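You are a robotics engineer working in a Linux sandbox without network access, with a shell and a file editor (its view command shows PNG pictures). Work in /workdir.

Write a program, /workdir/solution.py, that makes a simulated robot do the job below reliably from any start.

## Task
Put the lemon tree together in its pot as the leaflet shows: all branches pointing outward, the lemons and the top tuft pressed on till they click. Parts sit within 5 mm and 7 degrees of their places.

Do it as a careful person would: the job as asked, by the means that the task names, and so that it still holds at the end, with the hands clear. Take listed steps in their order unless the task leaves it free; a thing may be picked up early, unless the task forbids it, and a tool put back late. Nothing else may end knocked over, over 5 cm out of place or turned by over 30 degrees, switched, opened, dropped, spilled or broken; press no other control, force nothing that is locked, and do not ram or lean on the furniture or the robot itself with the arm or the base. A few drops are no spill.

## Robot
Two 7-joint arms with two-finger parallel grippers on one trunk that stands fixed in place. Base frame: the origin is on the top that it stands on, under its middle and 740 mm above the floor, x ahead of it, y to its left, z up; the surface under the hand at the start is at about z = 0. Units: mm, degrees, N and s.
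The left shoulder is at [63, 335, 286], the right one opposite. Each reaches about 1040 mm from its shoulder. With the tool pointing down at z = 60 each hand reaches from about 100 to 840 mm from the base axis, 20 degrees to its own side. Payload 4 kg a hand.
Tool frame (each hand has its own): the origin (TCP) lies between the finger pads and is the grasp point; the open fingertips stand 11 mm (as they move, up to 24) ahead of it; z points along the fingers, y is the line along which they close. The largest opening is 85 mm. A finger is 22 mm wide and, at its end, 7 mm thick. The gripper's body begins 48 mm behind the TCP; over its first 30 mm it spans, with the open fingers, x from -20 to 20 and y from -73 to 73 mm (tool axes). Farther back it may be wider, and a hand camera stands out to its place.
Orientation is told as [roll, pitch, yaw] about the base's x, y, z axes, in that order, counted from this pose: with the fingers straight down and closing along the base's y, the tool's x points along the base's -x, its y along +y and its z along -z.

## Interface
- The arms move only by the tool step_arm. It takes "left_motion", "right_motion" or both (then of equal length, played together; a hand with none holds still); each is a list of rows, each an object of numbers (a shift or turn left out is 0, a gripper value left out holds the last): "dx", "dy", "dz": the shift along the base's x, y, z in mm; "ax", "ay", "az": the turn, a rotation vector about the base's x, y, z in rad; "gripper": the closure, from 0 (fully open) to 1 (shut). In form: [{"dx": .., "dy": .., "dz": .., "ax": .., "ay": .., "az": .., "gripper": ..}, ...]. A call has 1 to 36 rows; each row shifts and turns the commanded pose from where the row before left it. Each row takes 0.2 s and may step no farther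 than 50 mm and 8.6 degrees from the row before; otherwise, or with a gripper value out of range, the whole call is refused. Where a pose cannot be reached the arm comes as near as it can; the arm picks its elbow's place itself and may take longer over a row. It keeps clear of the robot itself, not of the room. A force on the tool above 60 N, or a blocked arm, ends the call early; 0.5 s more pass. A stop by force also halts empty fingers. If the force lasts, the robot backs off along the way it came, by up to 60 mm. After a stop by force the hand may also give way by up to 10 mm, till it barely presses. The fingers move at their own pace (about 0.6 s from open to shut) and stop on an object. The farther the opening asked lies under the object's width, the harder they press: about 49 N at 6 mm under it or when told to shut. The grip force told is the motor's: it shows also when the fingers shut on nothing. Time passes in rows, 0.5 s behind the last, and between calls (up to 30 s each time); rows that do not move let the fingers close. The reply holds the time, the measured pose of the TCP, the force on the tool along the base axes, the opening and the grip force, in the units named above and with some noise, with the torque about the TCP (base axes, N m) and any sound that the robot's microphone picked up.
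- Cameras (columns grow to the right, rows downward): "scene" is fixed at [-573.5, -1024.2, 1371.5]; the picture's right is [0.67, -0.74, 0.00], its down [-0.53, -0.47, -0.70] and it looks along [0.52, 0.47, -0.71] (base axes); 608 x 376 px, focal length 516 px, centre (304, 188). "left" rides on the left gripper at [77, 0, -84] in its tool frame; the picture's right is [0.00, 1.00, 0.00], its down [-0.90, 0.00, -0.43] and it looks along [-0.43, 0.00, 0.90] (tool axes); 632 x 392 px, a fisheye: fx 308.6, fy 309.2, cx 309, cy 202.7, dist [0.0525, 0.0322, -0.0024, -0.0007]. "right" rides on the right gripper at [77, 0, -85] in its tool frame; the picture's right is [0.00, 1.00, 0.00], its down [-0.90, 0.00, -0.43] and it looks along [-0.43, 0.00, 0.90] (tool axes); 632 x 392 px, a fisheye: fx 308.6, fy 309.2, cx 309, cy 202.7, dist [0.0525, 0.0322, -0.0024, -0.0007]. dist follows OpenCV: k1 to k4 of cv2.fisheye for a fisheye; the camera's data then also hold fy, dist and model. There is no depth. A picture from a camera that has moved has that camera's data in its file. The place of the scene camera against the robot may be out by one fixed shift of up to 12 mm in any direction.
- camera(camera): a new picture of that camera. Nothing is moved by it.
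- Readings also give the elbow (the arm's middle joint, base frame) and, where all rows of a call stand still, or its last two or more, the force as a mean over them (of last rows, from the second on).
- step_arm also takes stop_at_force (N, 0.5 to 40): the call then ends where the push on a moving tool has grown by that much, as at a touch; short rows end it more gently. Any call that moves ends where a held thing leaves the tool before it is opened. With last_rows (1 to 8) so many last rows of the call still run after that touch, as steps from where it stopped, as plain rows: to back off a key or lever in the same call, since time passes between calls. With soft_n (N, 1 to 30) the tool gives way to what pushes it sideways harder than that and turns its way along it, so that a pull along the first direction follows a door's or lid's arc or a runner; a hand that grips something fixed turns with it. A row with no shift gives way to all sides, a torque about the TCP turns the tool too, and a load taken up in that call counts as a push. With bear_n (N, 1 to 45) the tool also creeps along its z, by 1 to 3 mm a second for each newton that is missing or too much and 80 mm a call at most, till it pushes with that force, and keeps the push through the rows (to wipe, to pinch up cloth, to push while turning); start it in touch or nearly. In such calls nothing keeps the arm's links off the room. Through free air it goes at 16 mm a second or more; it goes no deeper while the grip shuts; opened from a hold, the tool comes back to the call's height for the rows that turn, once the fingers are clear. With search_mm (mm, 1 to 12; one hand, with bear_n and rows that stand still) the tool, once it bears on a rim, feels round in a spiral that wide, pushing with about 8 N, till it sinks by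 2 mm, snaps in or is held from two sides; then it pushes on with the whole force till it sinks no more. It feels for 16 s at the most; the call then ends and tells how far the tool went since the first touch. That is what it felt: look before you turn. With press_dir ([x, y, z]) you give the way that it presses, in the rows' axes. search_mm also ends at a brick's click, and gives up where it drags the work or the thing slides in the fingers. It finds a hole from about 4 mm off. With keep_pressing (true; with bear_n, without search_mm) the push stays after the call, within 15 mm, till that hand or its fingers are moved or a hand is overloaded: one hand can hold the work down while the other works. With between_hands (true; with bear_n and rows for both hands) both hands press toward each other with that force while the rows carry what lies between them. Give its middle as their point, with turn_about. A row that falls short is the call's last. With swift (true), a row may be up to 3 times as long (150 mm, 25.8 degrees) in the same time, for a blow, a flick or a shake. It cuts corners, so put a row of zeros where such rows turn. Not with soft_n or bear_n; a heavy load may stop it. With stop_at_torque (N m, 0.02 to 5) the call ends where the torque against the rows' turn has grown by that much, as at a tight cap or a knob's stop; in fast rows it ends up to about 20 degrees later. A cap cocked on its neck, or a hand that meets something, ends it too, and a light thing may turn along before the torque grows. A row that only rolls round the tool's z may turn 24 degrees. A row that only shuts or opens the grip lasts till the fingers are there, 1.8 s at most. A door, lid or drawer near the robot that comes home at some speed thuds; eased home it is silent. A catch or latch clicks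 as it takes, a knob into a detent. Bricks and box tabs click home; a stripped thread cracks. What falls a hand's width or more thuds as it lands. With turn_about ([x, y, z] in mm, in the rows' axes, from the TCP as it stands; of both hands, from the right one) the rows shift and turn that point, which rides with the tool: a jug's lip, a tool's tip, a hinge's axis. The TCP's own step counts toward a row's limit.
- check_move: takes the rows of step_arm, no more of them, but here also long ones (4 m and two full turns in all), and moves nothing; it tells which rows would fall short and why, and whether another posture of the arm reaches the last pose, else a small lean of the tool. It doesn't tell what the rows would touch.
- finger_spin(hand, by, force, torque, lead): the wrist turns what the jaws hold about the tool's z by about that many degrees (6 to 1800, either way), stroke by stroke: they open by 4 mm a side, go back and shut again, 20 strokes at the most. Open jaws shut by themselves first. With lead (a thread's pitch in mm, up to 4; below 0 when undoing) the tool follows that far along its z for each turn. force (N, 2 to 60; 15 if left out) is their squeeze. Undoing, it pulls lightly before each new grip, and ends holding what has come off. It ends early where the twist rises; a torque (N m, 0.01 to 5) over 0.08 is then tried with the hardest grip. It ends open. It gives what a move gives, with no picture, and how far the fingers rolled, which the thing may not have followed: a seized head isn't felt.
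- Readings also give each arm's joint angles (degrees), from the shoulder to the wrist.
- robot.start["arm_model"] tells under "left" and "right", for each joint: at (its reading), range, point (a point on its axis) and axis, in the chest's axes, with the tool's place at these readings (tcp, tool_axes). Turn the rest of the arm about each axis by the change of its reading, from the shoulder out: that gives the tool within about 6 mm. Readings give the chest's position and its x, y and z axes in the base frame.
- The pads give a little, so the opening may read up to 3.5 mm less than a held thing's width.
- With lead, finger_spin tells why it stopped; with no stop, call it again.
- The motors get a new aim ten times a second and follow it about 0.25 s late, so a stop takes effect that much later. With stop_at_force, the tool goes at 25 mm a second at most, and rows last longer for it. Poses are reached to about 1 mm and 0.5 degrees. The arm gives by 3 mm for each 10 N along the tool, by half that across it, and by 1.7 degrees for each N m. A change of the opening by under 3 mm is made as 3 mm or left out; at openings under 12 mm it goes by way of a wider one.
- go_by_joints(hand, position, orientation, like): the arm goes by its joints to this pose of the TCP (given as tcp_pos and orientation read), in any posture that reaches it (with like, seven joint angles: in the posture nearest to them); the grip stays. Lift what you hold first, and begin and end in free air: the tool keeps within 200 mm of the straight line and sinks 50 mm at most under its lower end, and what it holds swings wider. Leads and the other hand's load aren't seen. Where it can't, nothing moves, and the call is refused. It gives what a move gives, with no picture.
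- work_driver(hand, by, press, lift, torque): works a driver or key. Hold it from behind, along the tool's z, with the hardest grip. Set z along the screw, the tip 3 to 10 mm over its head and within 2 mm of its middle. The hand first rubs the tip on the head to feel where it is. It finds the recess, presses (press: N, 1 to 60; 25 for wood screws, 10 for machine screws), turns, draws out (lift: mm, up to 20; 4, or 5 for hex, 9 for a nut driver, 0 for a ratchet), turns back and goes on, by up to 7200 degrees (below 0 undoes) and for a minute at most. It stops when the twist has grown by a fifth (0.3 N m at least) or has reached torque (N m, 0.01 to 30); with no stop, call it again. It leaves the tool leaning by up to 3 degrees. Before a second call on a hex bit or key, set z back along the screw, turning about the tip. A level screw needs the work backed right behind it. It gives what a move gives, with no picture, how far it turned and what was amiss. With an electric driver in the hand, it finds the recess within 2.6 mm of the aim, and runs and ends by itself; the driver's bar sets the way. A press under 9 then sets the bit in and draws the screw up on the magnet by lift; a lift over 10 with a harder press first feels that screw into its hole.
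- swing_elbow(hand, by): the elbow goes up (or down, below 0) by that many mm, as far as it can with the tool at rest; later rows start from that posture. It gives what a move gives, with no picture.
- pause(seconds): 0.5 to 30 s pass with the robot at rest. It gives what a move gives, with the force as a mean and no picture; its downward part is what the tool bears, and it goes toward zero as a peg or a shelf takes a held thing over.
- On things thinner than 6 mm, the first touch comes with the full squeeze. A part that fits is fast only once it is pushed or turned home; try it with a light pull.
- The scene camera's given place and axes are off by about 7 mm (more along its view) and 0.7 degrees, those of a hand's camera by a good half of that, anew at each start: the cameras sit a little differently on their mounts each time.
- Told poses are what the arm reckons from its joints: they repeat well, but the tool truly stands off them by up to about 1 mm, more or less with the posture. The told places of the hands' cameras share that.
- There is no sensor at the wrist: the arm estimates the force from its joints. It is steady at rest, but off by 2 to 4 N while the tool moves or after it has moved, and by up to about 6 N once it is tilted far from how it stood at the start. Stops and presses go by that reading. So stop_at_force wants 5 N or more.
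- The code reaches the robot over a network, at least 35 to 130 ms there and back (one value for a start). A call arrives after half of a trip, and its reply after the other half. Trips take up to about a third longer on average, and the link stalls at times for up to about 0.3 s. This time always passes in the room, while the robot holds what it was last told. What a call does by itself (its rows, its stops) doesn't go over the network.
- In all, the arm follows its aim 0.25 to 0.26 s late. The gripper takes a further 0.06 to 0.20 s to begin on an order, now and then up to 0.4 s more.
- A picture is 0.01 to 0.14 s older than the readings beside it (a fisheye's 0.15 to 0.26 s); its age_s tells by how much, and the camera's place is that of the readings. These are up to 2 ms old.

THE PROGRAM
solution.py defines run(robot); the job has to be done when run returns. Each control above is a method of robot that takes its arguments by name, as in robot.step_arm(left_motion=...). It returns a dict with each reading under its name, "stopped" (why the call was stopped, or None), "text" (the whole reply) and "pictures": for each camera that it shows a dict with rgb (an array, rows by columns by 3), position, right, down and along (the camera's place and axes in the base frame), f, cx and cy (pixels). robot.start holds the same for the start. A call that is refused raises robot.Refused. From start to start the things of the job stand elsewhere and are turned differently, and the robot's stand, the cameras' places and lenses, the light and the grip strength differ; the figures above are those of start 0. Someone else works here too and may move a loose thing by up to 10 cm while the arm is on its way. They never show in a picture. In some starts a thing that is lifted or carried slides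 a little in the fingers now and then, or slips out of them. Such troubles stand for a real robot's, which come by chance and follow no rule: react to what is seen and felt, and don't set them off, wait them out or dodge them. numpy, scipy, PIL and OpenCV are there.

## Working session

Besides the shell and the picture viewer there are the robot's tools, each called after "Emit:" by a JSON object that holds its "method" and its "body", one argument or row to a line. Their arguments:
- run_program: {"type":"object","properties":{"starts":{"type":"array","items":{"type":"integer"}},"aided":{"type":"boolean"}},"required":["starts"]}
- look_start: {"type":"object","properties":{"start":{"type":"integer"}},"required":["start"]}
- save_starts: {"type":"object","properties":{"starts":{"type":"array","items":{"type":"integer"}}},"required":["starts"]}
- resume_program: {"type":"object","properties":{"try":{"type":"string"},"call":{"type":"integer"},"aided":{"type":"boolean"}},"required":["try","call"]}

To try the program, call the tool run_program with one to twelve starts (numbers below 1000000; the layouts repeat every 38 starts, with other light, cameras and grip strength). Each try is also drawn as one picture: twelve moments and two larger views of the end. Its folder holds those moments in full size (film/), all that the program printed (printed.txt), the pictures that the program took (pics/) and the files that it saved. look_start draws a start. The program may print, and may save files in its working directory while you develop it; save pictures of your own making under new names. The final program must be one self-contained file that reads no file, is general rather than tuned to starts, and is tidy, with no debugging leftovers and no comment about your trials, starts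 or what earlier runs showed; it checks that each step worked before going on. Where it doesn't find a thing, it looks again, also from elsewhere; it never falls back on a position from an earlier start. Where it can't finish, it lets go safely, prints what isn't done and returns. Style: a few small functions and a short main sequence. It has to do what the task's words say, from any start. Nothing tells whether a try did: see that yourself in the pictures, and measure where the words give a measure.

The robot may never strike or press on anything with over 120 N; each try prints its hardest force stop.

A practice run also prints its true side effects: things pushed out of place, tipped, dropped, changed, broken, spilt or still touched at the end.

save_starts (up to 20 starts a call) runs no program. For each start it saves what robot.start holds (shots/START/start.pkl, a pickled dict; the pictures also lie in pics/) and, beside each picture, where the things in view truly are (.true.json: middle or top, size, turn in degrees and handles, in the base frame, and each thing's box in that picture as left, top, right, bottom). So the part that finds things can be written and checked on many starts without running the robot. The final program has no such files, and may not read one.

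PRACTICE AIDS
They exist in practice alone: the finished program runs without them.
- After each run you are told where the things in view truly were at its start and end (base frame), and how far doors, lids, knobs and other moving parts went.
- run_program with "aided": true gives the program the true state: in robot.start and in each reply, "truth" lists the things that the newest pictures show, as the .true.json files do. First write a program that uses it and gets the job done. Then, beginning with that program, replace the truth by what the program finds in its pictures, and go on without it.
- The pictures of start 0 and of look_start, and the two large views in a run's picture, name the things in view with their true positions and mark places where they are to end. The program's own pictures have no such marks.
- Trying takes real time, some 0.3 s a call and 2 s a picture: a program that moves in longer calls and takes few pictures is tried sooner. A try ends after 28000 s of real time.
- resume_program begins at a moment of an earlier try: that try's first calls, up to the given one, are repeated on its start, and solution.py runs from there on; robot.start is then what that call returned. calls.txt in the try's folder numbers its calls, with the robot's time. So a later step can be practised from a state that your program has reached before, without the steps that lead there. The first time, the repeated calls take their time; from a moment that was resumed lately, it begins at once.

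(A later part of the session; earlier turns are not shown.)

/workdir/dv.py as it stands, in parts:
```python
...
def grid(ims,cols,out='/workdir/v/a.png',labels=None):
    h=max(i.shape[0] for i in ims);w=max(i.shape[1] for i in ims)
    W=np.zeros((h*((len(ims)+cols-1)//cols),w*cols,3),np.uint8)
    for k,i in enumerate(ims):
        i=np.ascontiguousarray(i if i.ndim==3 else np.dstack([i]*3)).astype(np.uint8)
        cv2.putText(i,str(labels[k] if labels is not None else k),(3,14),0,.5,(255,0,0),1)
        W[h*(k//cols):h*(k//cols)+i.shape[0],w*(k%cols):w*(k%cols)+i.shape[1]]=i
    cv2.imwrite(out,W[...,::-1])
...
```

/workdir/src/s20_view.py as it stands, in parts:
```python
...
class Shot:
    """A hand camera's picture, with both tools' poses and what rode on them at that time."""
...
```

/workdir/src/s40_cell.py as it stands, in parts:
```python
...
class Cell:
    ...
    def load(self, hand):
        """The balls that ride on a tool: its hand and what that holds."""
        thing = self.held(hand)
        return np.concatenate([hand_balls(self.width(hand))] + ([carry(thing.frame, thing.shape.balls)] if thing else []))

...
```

Emit:
{"method": "run_program", "body": {
  "starts": [1,2,3,4,6,7,9,11,13,15,18,19],
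  "aided": true
}}

```text
start 1: the program ran to its end; ended at 77 s after 59 calls; force stops 0; side effects: none; picture: runs/005_start1/film.png
truly, at the start (base frame, mm): painted pot middle [309.0, -52.0, 40.0], turned 22.0 degrees; thick trunk middle [252.0, -566.0, 17.0], turned -115.0 degrees; thin trunk middle [193.0, -96.0, 21.0], turned -108.0 degrees; long branch middle [127.0, 186.0, 20.0], turned -124.0 degrees; blossom sprig middle [259.0, -404.0, 20.0], turned -86.0 degrees; long branch middle [337.0, 243.0, 37.0], turned 90.0 degrees; blossom sprig middle [177.0, -268.0, 20.0], turned -26.0 degrees; long branch middle [423.0, 243.0, 37.0], turned 90.0 degrees; blossom sprig middle [520.0, -429.0, 45.0], turned -95.0 degrees; long branch middle [509.0, 243.0, 37.0], turned 90.0 degrees; blossom sprig middle [437.0, -608.0, 20.0], turned -9.0 degrees; imitation lemon middle [251.0, 90.0, 61.0], turned -90.0 degrees; imitation lemon middle [337.0, 90.0, 61.0], turned -90.0 degrees; imitation lemon middle [423.0, 90.0, 61.0], turned -90.0 degrees; imitation lemon middle [509.0, 90.0, 61.0], turned -90.0 degrees; leaf tuft middle [599.0, -291.0, 72.0], turned -95.0 degrees
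truly, at the end (base frame, mm): painted pot middle [309.0, -52.0, 40.0], turned 22.0 degrees; thick trunk middle [252.0, -566.0, 17.0], turned -115.0 degrees; thin trunk middle [193.0, -96.0, 21.0], turned -108.0 degrees; long branch middle [127.0, 186.0, 20.0], turned -124.0 degrees; blossom sprig middle [259.0, -404.0, 20.0], turned -86.0 degrees; long branch middle [337.0, 243.0, 37.0], turned 90.0 degrees; blossom sprig middle [177.0, -268.0, 20.0], turned -26.0 degrees; long branch middle [423.0, 243.0, 37.0], turned 90.0 degrees; blossom sprig middle [520.0, -429.0, 45.0], turned -95.0 degrees; long branch middle [509.0, 243.0, 37.0], turned 90.0 degrees; blossom sprig middle [437.0, -608.0, 20.0], turned -9.0 degrees; imitation lemon middle [251.0, 90.0, 61.0], turned -90.0 degrees; imitation lemon middle [337.0, 90.0, 61.0], turned -90.0 degrees; imitation lemon middle [423.0, 90.0, 61.0], turned -90.0 degrees; imitation lemon middle [509.0, 90.0, 61.0], turned -90.0 degrees; leaf tuft middle [599.0, -291.0, 72.0], turned -95.0 degrees
1798811052.3622978
[37 t=42 real=39 cpu=2] survey
[59 t=76 real=65 cpu=4] done

start 2: the program ran to its end; ended at 80 s after 58 calls; force stops 0; side effects: none; picture: runs/005_start2/film.png
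truly, at the start (base frame, mm): painted pot middle [522.0, 92.0, 40.0], turned -64.0 degrees; thick trunk middle [173.0, -12.0, 17.0], turned 151.0 degrees; thin trunk middle [352.0, 70.0, 21.0], turned 91.0 degrees; long branch middle [217.0, 675.0, 20.0], turned 127.0 degrees; blossom sprig middle [320.0, -328.0, 20.0], turned 161.0 degrees; long branch middle [305.0, 186.0, 20.0], turned -147.0 degrees; blossom sprig middle [114.0, -209.0, 20.0], turned 113.0 degrees; long branch middle [403.0, 562.0, 37.0], turned 98.0 degrees; blossom sprig middle [328.0, 24.0, 27.0], turned -176.0 degrees; long branch middle [488.0, 574.0, 37.0], turned 98.0 degrees; blossom sprig middle [576.0, -151.0, 20.0], turned -95.0 degrees; imitation lemon middle [255.0, 386.0, 61.0], turned -82.0 degrees; imitation lemon middle [340.0, 399.0, 61.0], turned -82.0 degrees; imitation lemon middle [425.0, 411.0, 61.0], turned -82.0 degrees; imitation lemon middle [510.0, 423.0, 61.0], turned -82.0 degrees; leaf tuft middle [464.0, -47.0, 72.0], turned -88.0 degrees
truly, at the end (base frame, mm): painted pot middle [522.0, 92.0, 40.0], turned -64.0 degrees; thick trunk middle [173.0, -12.0, 17.0], turned 151.0 degrees; thin trunk middle [352.0, 70.0, 21.0], turned 91.0 degrees; long branch middle [217.0, 675.0, 20.0], turned 127.0 degrees; blossom sprig middle [320.0, -328.0, 20.0], turned 161.0 degrees; long branch middle [305.0, 186.0, 20.0], turned -147.0 degrees; blossom sprig middle [114.0, -209.0, 20.0], turned 113.0 degrees; long branch middle [403.0, 562.0, 37.0], turned 98.0 degrees; blossom sprig middle [328.0, 24.0, 27.0], turned -176.0 degrees; long branch middle [488.0, 574.0, 37.0], turned 98.0 degrees; blossom sprig middle [576.0, -151.0, 20.0], turned -95.0 degrees; imitation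 lemon middle [255.0, 386.0, 61.0], turned -82.0 degrees; imitation lemon middle [340.0, 399.0, 61.0], turned -82.0 degrees; imitation lemon middle [425.0, 411.0, 61.0], turned -82.0 degrees; imitation lemon middle [510.0, 423.0, 61.0], turned -82.0 degrees; leaf tuft middle [464.0, -47.0, 72.0], turned -88.0 degrees
1798811037.3141356
[37 t=44 real=41 cpu=2] survey
[58 t=80 real=70 cpu=4] done

start 3: the program ran to its end; ended at 69 s after 56 calls; force stops 0; side effects: none; picture: runs/005_start3/film.png
truly, at the start (base frame, mm): painted pot middle [417.0, 8.0, 40.0], turned 49.0 degrees; thick trunk middle [686.0, -343.0, 17.0], turned -126.0 degrees; thin trunk middle [238.0, -155.0, 21.0], turned -42.0 degrees; long branch middle [224.0, 332.0, 20.0], turned 75.0 degrees; blossom sprig middle [234.0, -218.0, 27.0], turned -138.0 degrees; long branch middle [225.0, 15.0, 20.0], turned -148.0 degrees; blossom sprig middle [178.0, -285.0, 20.0], turned -104.0 degrees; long branch middle [418.0, 353.0, 37.0], turned 96.0 degrees; blossom sprig middle [432.0, -408.0, 36.0], turned 89.0 degrees; long branch middle [504.0, 362.0, 37.0], turned 96.0 degrees; blossom sprig middle [559.0, -144.0, 20.0], turned 87.0 degrees; imitation lemon middle [262.0, 185.0, 61.0], turned -84.0 degrees; imitation lemon middle [347.0, 193.0, 61.0], turned -84.0 degrees; imitation lemon middle [433.0, 202.0, 61.0], turned -84.0 degrees; imitation lemon middle [519.0, 210.0, 61.0], turned -84.0 degrees; leaf tuft middle [544.0, -253.0, 72.0], turned -80.0 degrees
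truly, at the end (base frame, mm): painted pot middle [417.0, 8.0, 40.0], turned 49.0 degrees; thick trunk middle [686.0, -343.0, 17.0], turned -126.0 degrees; thin trunk middle [238.0, -155.0, 21.0], turned -42.0 degrees; long branch middle [224.0, 332.0, 20.0], turned 75.0 degrees; blossom sprig middle [234.0, -218.0, 27.0], turned -138.0 degrees; long branch middle [225.0, 15.0, 20.0], turned -148.0 degrees; blossom sprig middle [178.0, -285.0, 20.0], turned -104.0 degrees; long branch middle [418.0, 353.0, 37.0], turned 96.0 degrees; blossom sprig middle [432.0, -408.0, 36.0], turned 89.0 degrees; long branch middle [504.0, 362.0, 37.0], turned 96.0 degrees; blossom sprig middle [559.0, -144.0, 20.0], turned 87.0 degrees; imitation lemon middle [262.0, 185.0, 61.0], turned -84.0 degrees; imitation lemon middle [347.0, 193.0, 61.0], turned -84.0 degrees; imitation lemon middle [433.0, 202.0, 61.0], turned -84.0 degrees; imitation lemon middle [519.0, 210.0, 61.0], turned -84.0 degrees; leaf tuft middle [544.0, -253.0, 72.0], turned -80.0 degrees
1798811049.6944516
[37 t=41 real=39 cpu=2] survey
[56 t=69 real=61 cpu=3] done

start 4: the program ran to its end; ended at 83 s after 59 calls; force stops 0; side effects: none; picture: runs/005_start4/film.png
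truly, at the start (base frame, mm): painted pot middle [441.0, -301.0, 40.0], turned 92.0 degrees; thick trunk middle [119.0, -450.0, 31.0], turned -125.0 degrees; thin trunk middle [594.0, -288.0, 21.0], turned 175.0 degrees; long branch middle [191.0, 161.0, 20.0], turned 86.0 degrees; blossom sprig middle [279.0, -655.0, 20.0], turned -153.0 degrees; long branch middle [330.0, 188.0, 37.0], turned 83.0 degrees; blossom sprig middle [267.0, -282.0, 20.0], turned -61.0 degrees; long branch middle [312.0, -128.0, 20.0], turned 175.0 degrees; blossom sprig middle [562.0, -480.0, 20.0], turned -47.0 degrees; long branch middle [501.0, 167.0, 37.0], turned 83.0 degrees; blossom sprig middle [392.0, -702.0, 20.0], turned 0.0 degrees; imitation lemon middle [226.0, 47.0, 61.0], turned -97.0 degrees; imitation lemon middle [311.0, 37.0, 61.0], turned -97.0 degrees; imitation lemon middle [397.0, 26.0, 61.0], turned -97.0 degrees; imitation lemon middle [482.0, 15.0, 61.0], turned -97.0 degrees; leaf tuft middle [427.0, -453.0, 72.0], turned -93.0 degrees
truly, at the end (base frame, mm): painted pot middle [441.0, -301.0, 40.0], turned 92.0 degrees; thick trunk middle [119.0, -450.0, 31.0], turned -125.0 degrees; thin trunk middle [594.0, -288.0, 21.0], turned 175.0 degrees; long branch middle [191.0, 161.0, 20.0], turned 86.0 degrees; blossom sprig middle [279.0, -655.0, 20.0], turned -153.0 degrees; long branch middle [330.0, 188.0, 37.0], turned 83.0 degrees; blossom sprig middle [267.0, -282.0, 20.0], turned -61.0 degrees; long branch middle [312.0, -128.0, 20.0], turned 175.0 degrees; blossom sprig middle [562.0, -480.0, 20.0], turned -47.0 degrees; long branch middle [501.0, 167.0, 37.0], turned 83.0 degrees; blossom sprig middle [392.0, -702.0, 20.0], turned 0.0 degrees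; imitation lemon middle [226.0, 47.0, 61.0], turned -97.0 degrees; imitation lemon middle [311.0, 37.0, 61.0], turned -97.0 degrees; imitation lemon middle [397.0, 26.0, 61.0], turned -97.0 degrees; imitation lemon middle [482.0, 15.0, 61.0], turned -97.0 degrees; leaf tuft middle [427.0, -453.0, 72.0], turned -93.0 degrees
1798811039.0164518
[37 t=47 real=43 cpu=2] survey
[59 t=83 real=71 cpu=4] done

start 6: the program ran to its end; ended at 79 s after 60 calls; force stops 0; side effects: none; picture: runs/005_start6/film.png
truly, at the start (base frame, mm): painted pot middle [374.0, -125.0, 40.0], turned -76.0 degrees; thick trunk middle [503.0, -541.0, 17.0], turned 25.0 degrees; thin trunk middle [159.0, -426.0, 21.0], turned 11.0 degrees; long branch middle [199.0, 212.0, 30.0], turned -41.0 degrees; blossom sprig middle [300.0, -512.0, 20.0], turned -12.0 degrees; long branch middle [337.0, 243.0, 37.0], turned 90.0 degrees; blossom sprig middle [194.0, -247.0, 20.0], turned -150.0 degrees; long branch middle [212.0, -5.0, 20.0], turned -176.0 degrees; blossom sprig middle [537.0, -240.0, 20.0], turned 111.0 degrees; long branch middle [466.0, 341.0, 20.0], turned 73.0 degrees; blossom sprig middle [376.0, -266.0, 18.0], turned -112.0 degrees; imitation lemon middle [251.0, 90.0, 61.0], turned -90.0 degrees; imitation lemon middle [337.0, 90.0, 61.0], turned -90.0 degrees; imitation lemon middle [423.0, 90.0, 61.0], turned -90.0 degrees; imitation lemon middle [509.0, 90.0, 61.0], turned -90.0 degrees; leaf tuft middle [490.0, -345.0, 72.0], turned -90.0 degrees
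truly, at the end (base frame, mm): painted pot middle [374.0, -125.0, 40.0], turned -76.0 degrees; thick trunk middle [503.0, -541.0, 17.0], turned 25.0 degrees; thin trunk middle [159.0, -426.0, 21.0], turned 11.0 degrees; long branch middle [199.0, 212.0, 30.0], turned -41.0 degrees; blossom sprig middle [300.0, -512.0, 20.0], turned -12.0 degrees; long branch middle [337.0, 243.0, 37.0], turned 90.0 degrees; blossom sprig middle [194.0, -247.0, 20.0], turned -150.0 degrees; long branch middle [212.0, -5.0, 20.0], turned -176.0 degrees; blossom sprig middle [537.0, -240.0, 20.0], turned 111.0 degrees; long branch middle [466.0, 341.0, 20.0], turned 73.0 degrees; blossom sprig middle [376.0, -266.0, 18.0], turned -112.0 degrees; imitation lemon middle [251.0, 90.0, 61.0], turned -90.0 degrees; imitation lemon middle [337.0, 90.0, 61.0], turned -90.0 degrees; imitation lemon middle [423.0, 90.0, 61.0], turned -90.0 degrees; imitation lemon middle [509.0, 90.0, 61.0], turned -90.0 degrees; leaf tuft middle [490.0, -345.0, 72.0], turned -90.0 degrees
1798811026.9695404
[37 t=43 real=40 cpu=2] survey
[60 t=79 real=69 cpu=4] done

start 7: the program ran to its end; ended at 77 s after 57 calls; force stops 0; side effects: none; picture: runs/005_start7/film.png
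truly, at the start (base frame, mm): painted pot middle [353.0, 224.0, 40.0], turned 106.0 degrees; thick trunk middle [519.0, -6.0, 17.0], turned -142.0 degrees; thin trunk middle [560.0, 157.0, 21.0], turned 159.0 degrees; long branch middle [176.0, 225.0, 20.0], turned -17.0 degrees; blossom sprig middle [349.0, 48.0, 20.0], turned 25.0 degrees; long branch middle [294.0, 572.0, 37.0], turned 101.0 degrees; blossom sprig middle [420.0, -229.0, 45.0], turned -92.0 degrees; long branch middle [379.0, 587.0, 37.0], turned 101.0 degrees; blossom sprig middle [288.0, -190.0, 20.0], turned -69.0 degrees; long branch middle [463.0, 603.0, 37.0], turned 101.0 degrees; blossom sprig middle [518.0, -203.0, 37.0], turned 81.0 degrees; imitation lemon middle [238.0, 406.0, 61.0], turned -79.0 degrees; imitation lemon middle [322.0, 422.0, 61.0], turned -79.0 degrees; imitation lemon middle [407.0, 437.0, 61.0], turned -79.0 degrees; imitation lemon middle [492.0, 453.0, 61.0], turned -79.0 degrees; leaf tuft middle [577.0, -89.0, 72.0], turned -92.0 degrees
truly, at the end (base frame, mm): painted pot middle [353.0, 224.0, 40.0], turned 106.0 degrees; thick trunk middle [519.0, -6.0, 17.0], turned -142.0 degrees; thin trunk middle [560.0, 157.0, 21.0], turned 159.0 degrees; long branch middle [176.0, 225.0, 20.0], turned -17.0 degrees; blossom sprig middle [349.0, 48.0, 20.0], turned 25.0 degrees; long branch middle [294.0, 572.0, 37.0], turned 101.0 degrees; blossom sprig middle [420.0, -229.0, 45.0], turned -92.0 degrees; long branch middle [379.0, 587.0, 37.0], turned 101.0 degrees; blossom sprig middle [288.0, -190.0, 20.0], turned -69.0 degrees; long branch middle [463.0, 603.0, 37.0], turned 101.0 degrees; imitation lemon middle [238.0, 406.0, 61.0], turned -79.0 degrees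; imitation lemon middle [322.0, 422.0, 61.0], turned -79.0 degrees; imitation lemon middle [407.0, 437.0, 61.0], turned -79.0 degrees; imitation lemon middle [492.0, 453.0, 61.0], turned -79.0 degrees; leaf tuft middle [577.0, -89.0, 72.0], turned -92.0 degrees; lemon board middle [358.0, 464.0, 21.0], turned -79.0 degrees
1798811026.206851
[37 t=44 real=40 cpu=2] survey
[57 t=77 real=67 cpu=3] done

start 9: the program ran to its end; ended at 82 s after 59 calls; force stops 0; side effects: none; picture: runs/005_start9/film.png
truly, at the start (base frame, mm): painted pot middle [388.0, 176.0, 40.0], turned -47.0 degrees; thick trunk middle [122.0, 122.0, 17.0], turned -157.0 degrees; thin trunk middle [204.0, 121.0, 21.0], turned -117.0 degrees; long branch middle [179.0, 569.0, 37.0], turned 85.0 degrees; blossom sprig middle [153.0, -183.0, 18.0], turned 83.0 degrees; long branch middle [265.0, 562.0, 37.0], turned 85.0 degrees; blossom sprig middle [187.0, 24.0, 20.0], turned -1.0 degrees; long branch middle [351.0, 555.0, 37.0], turned 85.0 degrees; blossom sprig middle [373.0, -189.0, 45.0], turned -90.0 degrees; long branch middle [436.0, 547.0, 37.0], turned 85.0 degrees; blossom sprig middle [619.0, -131.0, 20.0], turned 122.0 degrees; imitation lemon middle [167.0, 417.0, 61.0], turned -95.0 degrees; imitation lemon middle [252.0, 410.0, 61.0], turned -95.0 degrees; imitation lemon middle [338.0, 403.0, 61.0], turned -95.0 degrees; imitation lemon middle [424.0, 395.0, 61.0], turned -95.0 degrees; leaf tuft middle [440.0, -45.0, 72.0], turned -90.0 degrees
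truly, at the end (base frame, mm): painted pot middle [388.0, 176.0, 40.0], turned -47.0 degrees; thick trunk middle [122.0, 122.0, 17.0], turned -157.0 degrees; thin trunk middle [204.0, 121.0, 21.0], turned -117.0 degrees; long branch middle [179.0, 569.0, 37.0], turned 85.0 degrees; blossom sprig middle [153.0, -183.0, 18.0], turned 83.0 degrees; long branch middle [265.0, 562.0, 37.0], turned 85.0 degrees; blossom sprig middle [187.0, 24.0, 20.0], turned -1.0 degrees; long branch middle [351.0, 555.0, 37.0], turned 85.0 degrees; blossom sprig middle [373.0, -189.0, 45.0], turned -90.0 degrees; long branch middle [436.0, 547.0, 37.0], turned 85.0 degrees; blossom sprig middle [619.0, -131.0, 20.0], turned 122.0 degrees; imitation lemon middle [167.0, 417.0, 61.0], turned -95.0 degrees; imitation lemon middle [252.0, 410.0, 61.0], turned -95.0 degrees; imitation lemon middle [338.0, 403.0, 61.0], turned -95.0 degrees; imitation lemon middle [424.0, 395.0, 61.0], turned -95.0 degrees; leaf tuft middle [440.0, -45.0, 72.0], turned -90.0 degrees
1798811055.5702374
[37 t=46 real=43 cpu=2] survey
[59 t=81 real=70 cpu=4] done

start 11: the program ran to its end; ended at 80 s after 59 calls; force stops 0; side effects: none; picture: runs/005_start11/film.png
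truly, at the start (base frame, mm): painted pot middle [571.0, -285.0, 40.0], turned -167.0 degrees; thick trunk middle [336.0, -444.0, 48.0], turned -39.0 degrees; thin trunk middle [179.0, -379.0, 21.0], turned 176.0 degrees; long branch middle [192.0, 175.0, 20.0], turned 58.0 degrees; blossom sprig middle [63.0, -537.0, 20.0], turned 14.0 degrees; long branch middle [251.0, -216.0, 20.0], turned 153.0 degrees; blossom sprig middle [415.0, -190.0, 20.0], turned 70.0 degrees; long branch middle [422.0, 112.0, 37.0], turned 86.0 degrees; blossom sprig middle [413.0, -541.0, 37.0], turned 75.0 degrees; long branch middle [508.0, 106.0, 37.0], turned 86.0 degrees; blossom sprig middle [649.0, -613.0, 20.0], turned 152.0 degrees; imitation lemon middle [239.0, -27.0, 61.0], turned -94.0 degrees; imitation lemon middle [325.0, -34.0, 61.0], turned -94.0 degrees; imitation lemon middle [410.0, -40.0, 61.0], turned -94.0 degrees; imitation lemon middle [496.0, -46.0, 61.0], turned -94.0 degrees; leaf tuft middle [529.0, -420.0, 72.0], turned -91.0 degrees
truly, at the end (base frame, mm): painted pot middle [571.0, -285.0, 40.0], turned -167.0 degrees; thick trunk middle [336.0, -444.0, 48.0], turned -39.0 degrees; thin trunk middle [179.0, -379.0, 21.0], turned 176.0 degrees; long branch middle [192.0, 175.0, 20.0], turned 58.0 degrees; blossom sprig middle [63.0, -537.0, 20.0], turned 14.0 degrees; long branch middle [251.0, -216.0, 20.0], turned 153.0 degrees; blossom sprig middle [415.0, -190.0, 20.0], turned 70.0 degrees; long branch middle [422.0, 112.0, 37.0], turned 86.0 degrees; blossom sprig middle [413.0, -541.0, 37.0], turned 75.0 degrees; long branch middle [508.0, 106.0, 37.0], turned 86.0 degrees; blossom sprig middle [649.0, -613.0, 20.0], turned 152.0 degrees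; imitation lemon middle [239.0, -27.0, 61.0], turned -94.0 degrees; imitation lemon middle [325.0, -34.0, 61.0], turned -94.0 degrees; imitation lemon middle [410.0, -40.0, 61.0], turned -94.0 degrees; imitation lemon middle [496.0, -46.0, 61.0], turned -94.0 degrees; leaf tuft middle [529.0, -420.0, 72.0], turned -91.0 degrees
1798811027.0930858
[37 t=45 real=41 cpu=2] survey
[59 t=80 real=70 cpu=3] done

start 13: the program ran to its end; ended at 78 s after 58 calls; force stops 0; side effects: none; picture: runs/005_start13/film.png
truly, at the start (base frame, mm): painted pot middle [312.0, 303.0, 40.0], turned 3.0 degrees; thick trunk middle [233.0, -125.0, 18.0], turned -75.0 degrees; thin trunk middle [464.0, 263.0, 21.0], turned -57.0 degrees; long branch middle [15.0, 560.0, 20.0], turned 127.0 degrees; blossom sprig middle [371.0, -197.0, 20.0], turned 67.0 degrees; long branch middle [291.0, 638.0, 37.0], turned 94.0 degrees; blossom sprig middle [371.0, 139.0, 27.0], turned 13.0 degrees; long branch middle [377.0, 644.0, 37.0], turned 94.0 degrees; blossom sprig middle [126.0, 140.0, 20.0], turned 67.0 degrees; long branch middle [462.0, 651.0, 37.0], turned 94.0 degrees; blossom sprig middle [636.0, -160.0, 20.0], turned 53.0 degrees; imitation lemon middle [217.0, 479.0, 61.0], turned -86.0 degrees; imitation lemon middle [303.0, 486.0, 61.0], turned -86.0 degrees; imitation lemon middle [388.0, 492.0, 61.0], turned -86.0 degrees; imitation lemon middle [474.0, 499.0, 61.0], turned -86.0 degrees; leaf tuft middle [506.0, 34.0, 72.0], turned -84.0 degrees
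truly, at the end (base frame, mm): painted pot middle [312.0, 303.0, 40.0], turned 3.0 degrees; thick trunk middle [233.0, -125.0, 18.0], turned -75.0 degrees; thin trunk middle [464.0, 263.0, 21.0], turned -57.0 degrees; long branch middle [15.0, 560.0, 20.0], turned 127.0 degrees; long branch middle [291.0, 638.0, 37.0], turned 94.0 degrees; blossom sprig middle [371.0, 139.0, 27.0], turned 13.0 degrees; long branch middle [377.0, 644.0, 37.0], turned 94.0 degrees; blossom sprig middle [126.0, 140.0, 20.0], turned 67.0 degrees; long branch middle [462.0, 651.0, 37.0], turned 94.0 degrees; imitation lemon middle [217.0, 479.0, 61.0], turned -86.0 degrees; imitation lemon middle [303.0, 486.0, 61.0], turned -86.0 degrees; imitation lemon middle [388.0, 492.0, 61.0], turned -86.0 degrees; imitation lemon middle [474.0, 499.0, 61.0], turned -86.0 degrees; leaf tuft middle [506.0, 34.0, 72.0], turned -84.0 degrees; lemon board middle [343.0, 524.0, 21.0], turned -86.0 degrees; sprig board middle [401.0, -17.0, 21.0], turned -84.0 degrees
1798811038.6482751
[37 t=46 real=44 cpu=2] survey
[58 t=78 real=69 cpu=3] done

start 15: the program ran to its end; ended at 86 s after 59 calls; force stops 0; side effects: none; picture: runs/005_start15/film.png
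truly, at the start (base frame, mm): painted pot middle [480.0, -190.0, 40.0], turned -16.0 degrees; thick trunk middle [274.0, -128.0, 17.0], turned 174.0 degrees; thin trunk middle [284.0, -591.0, 21.0], turned 107.0 degrees; long branch middle [86.0, 171.0, 20.0], turned 73.0 degrees; blossom sprig middle [222.0, -541.0, 27.0], turned 17.0 degrees; long branch middle [402.0, -25.0, 20.0], turned -27.0 degrees; blossom sprig middle [336.0, -487.0, 45.0], turned -90.0 degrees; long branch middle [249.0, 316.0, 20.0], turned -34.0 degrees; blossom sprig middle [256.0, -248.0, 20.0], turned 180.0 degrees; long branch middle [509.0, 243.0, 37.0], turned 90.0 degrees; blossom sprig middle [361.0, -517.0, 18.0], turned -144.0 degrees; imitation lemon middle [251.0, 90.0, 61.0], turned -90.0 degrees; imitation lemon middle [337.0, 90.0, 61.0], turned -90.0 degrees; imitation lemon middle [423.0, 90.0, 61.0], turned -90.0 degrees; imitation lemon middle [509.0, 90.0, 61.0], turned -90.0 degrees; leaf tuft middle [488.0, -343.0, 72.0], turned -90.0 degrees
truly, at the end (base frame, mm): painted pot middle [480.0, -190.0, 40.0], turned -16.0 degrees; thick trunk middle [274.0, -128.0, 17.0], turned 174.0 degrees; thin trunk middle [284.0, -591.0, 21.0], turned 107.0 degrees; long branch middle [86.0, 171.0, 20.0], turned 73.0 degrees; blossom sprig middle [222.0, -541.0, 27.0], turned 17.0 degrees; long branch middle [402.0, -25.0, 20.0], turned -27.0 degrees; blossom sprig middle [336.0, -487.0, 45.0], turned -90.0 degrees; long branch middle [249.0, 316.0, 20.0], turned -34.0 degrees; blossom sprig middle [256.0, -248.0, 20.0], turned 180.0 degrees; long branch middle [509.0, 243.0, 37.0], turned 90.0 degrees; blossom sprig middle [361.0, -517.0, 18.0], turned -144.0 degrees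; imitation lemon middle [251.0, 90.0, 61.0], turned -90.0 degrees; imitation lemon middle [337.0, 90.0, 61.0], turned -90.0 degrees; imitation lemon middle [423.0, 90.0, 61.0], turned -90.0 degrees; imitation lemon middle [509.0, 90.0, 61.0], turned -90.0 degrees; leaf tuft middle [488.0, -343.0, 72.0], turned -90.0 degrees
1798811039.7034814
[37 t=47 real=43 cpu=2] survey
[59 t=86 real=72 cpu=3] done

start 18: the program ran to its end; ended at 77 s after 58 calls; force stops 0; side effects: none; picture: runs/005_start18/film.png
truly, at the start (base frame, mm): painted pot middle [339.0, 254.0, 40.0], turned -67.0 degrees; thick trunk middle [359.0, -250.0, 17.0], turned -156.0 degrees; thin trunk middle [228.0, 30.0, 20.0], turned 89.0 degrees; long branch middle [181.0, 596.0, 37.0], turned 87.0 degrees; blossom sprig middle [152.0, -133.0, 20.0], turned 106.0 degrees; long branch middle [267.0, 591.0, 37.0], turned 87.0 degrees; blossom sprig middle [112.0, 184.0, 20.0], turned 17.0 degrees; long branch middle [353.0, 586.0, 37.0], turned 87.0 degrees; blossom sprig middle [469.0, -141.0, 20.0], turned -11.0 degrees; long branch middle [439.0, 581.0, 37.0], turned 87.0 degrees; blossom sprig middle [599.0, 200.0, 20.0], turned -179.0 degrees; imitation lemon middle [172.0, 444.0, 61.0], turned -93.0 degrees; imitation lemon middle [258.0, 439.0, 61.0], turned -93.0 degrees; imitation lemon middle [344.0, 434.0, 61.0], turned -93.0 degrees; imitation lemon middle [430.0, 429.0, 61.0], turned -93.0 degrees; leaf tuft middle [578.0, 68.0, 72.0], turned -97.0 degrees
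truly, at the end (base frame, mm): painted pot middle [339.0, 254.0, 40.0], turned -67.0 degrees; thick trunk middle [359.0, -250.0, 17.0], turned -156.0 degrees; thin trunk middle [228.0, 30.0, 20.0], turned 89.0 degrees; long branch middle [181.0, 596.0, 37.0], turned 87.0 degrees; blossom sprig middle [152.0, -133.0, 20.0], turned 106.0 degrees; long branch middle [267.0, 591.0, 37.0], turned 87.0 degrees; blossom sprig middle [112.0, 184.0, 20.0], turned 17.0 degrees; long branch middle [353.0, 586.0, 37.0], turned 87.0 degrees; blossom sprig middle [469.0, -141.0, 20.0], turned -11.0 degrees; long branch middle [439.0, 581.0, 37.0], turned 87.0 degrees; blossom sprig middle [599.0, 200.0, 20.0], turned -179.0 degrees; imitation lemon middle [172.0, 444.0, 61.0], turned -93.0 degrees; imitation lemon middle [258.0, 439.0, 61.0], turned -93.0 degrees; imitation lemon middle [344.0, 434.0, 61.0], turned -93.0 degrees; imitation lemon middle [430.0, 429.0, 61.0], turned -93.0 degrees; leaf tuft middle [578.0, 68.0, 72.0], turned -97.0 degrees
1798811052.9026003
[37 t=43 real=40 cpu=2] survey
[58 t=77 real=65 cpu=3] done

start 19: the program ran to its end; ended at 81 s after 60 calls; force stops 0; side effects: none; picture: runs/005_start19/film.png
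truly, at the start (base frame, mm): painted pot middle [385.0, 132.0, 40.0], turned 0.0 degrees; thick trunk middle [502.0, 197.0, 17.0], turned 14.0 degrees; thin trunk middle [592.0, -119.0, 21.0], turned 149.0 degrees; long branch middle [134.0, 170.0, 20.0], turned -106.0 degrees; blossom sprig middle [104.0, -188.0, 20.0], turned 5.0 degrees; long branch middle [198.0, 649.0, 20.0], turned 23.0 degrees; blossom sprig middle [285.0, -211.0, 20.0], turned -16.0 degrees; long branch middle [406.0, 483.0, 37.0], turned 99.0 degrees; blossom sprig middle [315.0, 13.0, 18.0], turned -20.0 degrees; long branch middle [491.0, 496.0, 37.0], turned 99.0 degrees; blossom sprig middle [513.0, 58.0, 20.0], turned 21.0 degrees; imitation lemon middle [259.0, 306.0, 61.0], turned -81.0 degrees; imitation lemon middle [344.0, 319.0, 61.0], turned -81.0 degrees; imitation lemon middle [429.0, 332.0, 61.0], turned -81.0 degrees; imitation lemon middle [514.0, 345.0, 61.0], turned -81.0 degrees; leaf tuft middle [490.0, -45.0, 72.0], turned -90.0 degrees
truly, at the end (base frame, mm): painted pot middle [385.0, 132.0, 40.0], turned 0.0 degrees; thick trunk middle [502.0, 197.0, 17.0], turned 14.0 degrees; thin trunk middle [592.0, -119.0, 21.0], turned 149.0 degrees; long branch middle [134.0, 170.0, 20.0], turned -106.0 degrees; blossom sprig middle [104.0, -188.0, 20.0], turned 5.0 degrees; long branch middle [198.0, 649.0, 20.0], turned 23.0 degrees; blossom sprig middle [285.0, -211.0, 20.0], turned -16.0 degrees; long branch middle [406.0, 483.0, 37.0], turned 99.0 degrees; blossom sprig middle [315.0, 13.0, 18.0], turned -20.0 degrees; long branch middle [491.0, 496.0, 37.0], turned 99.0 degrees; blossom sprig middle [513.0, 58.0, 20.0], turned 21.0 degrees; imitation lemon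 middle [259.0, 306.0, 61.0], turned -81.0 degrees; imitation lemon middle [344.0, 319.0, 61.0], turned -81.0 degrees; imitation lemon middle [429.0, 332.0, 61.0], turned -81.0 degrees; imitation lemon middle [514.0, 345.0, 61.0], turned -81.0 degrees; leaf tuft middle [490.0, -45.0, 72.0], turned -90.0 degrees
1798811026.3968437
[37 t=44 real=38 cpu=2] survey
[60 t=81 real=70 cpu=4] done
```

```bash
cd /workdir
python3 - <<'E'
p='/workdir/dv.py'; t=open(p).read()
t+='''
def unpickle_all(p):
    out=[]
    with open(p,'rb') as f:
        while True:
            try: out.append(pickle.load(f))
            except (EOFError,pickle.UnpicklingError): return out
def rundir(run,start):
    return f'/workdir/runs/{run:03d}_start{start}'
def unpack(r):
    if isinstance(r,dict) and r.get('pictures'):
        r=dict(r,pictures={k:dict(p,rgb=cv2.imdecode(p['rgb'],1)) for k,p in r['pictures'].items()})
    return r
def shots_of(run,start,mounts=None):
    from s20_view import Shot
    log=unpickle_all(rundir(run,start)+'/log.pkl'); out=[]
    mounts=mounts or {h:np.eye(4) for h in ('left','right')}
    for s in unpickle_all(rundir(run,start)+'/shots.pkl'):
        o=Shot(unpack(log[s['n']][2])['pictures'][s['hand']],s['hand'],s['tools'],s['loads'],mounts); o.info=s; out.append(o)
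    return out
def truth_of(shots):
    T={}
    for s in shots:
        for t in s.info['truth'] or []: T[(t['name'],tuple(t['centre']))]=t
    return list(T.values())
'''
open(p,'w').write(t)
E
python3 -c "
from dv import *
S=shots_of(5,15)
grid([s.rgb for s in S[:12]],3)
print([t for t in truth_of(S) if 'board' in t['name']])
"
```

```text
[]
```

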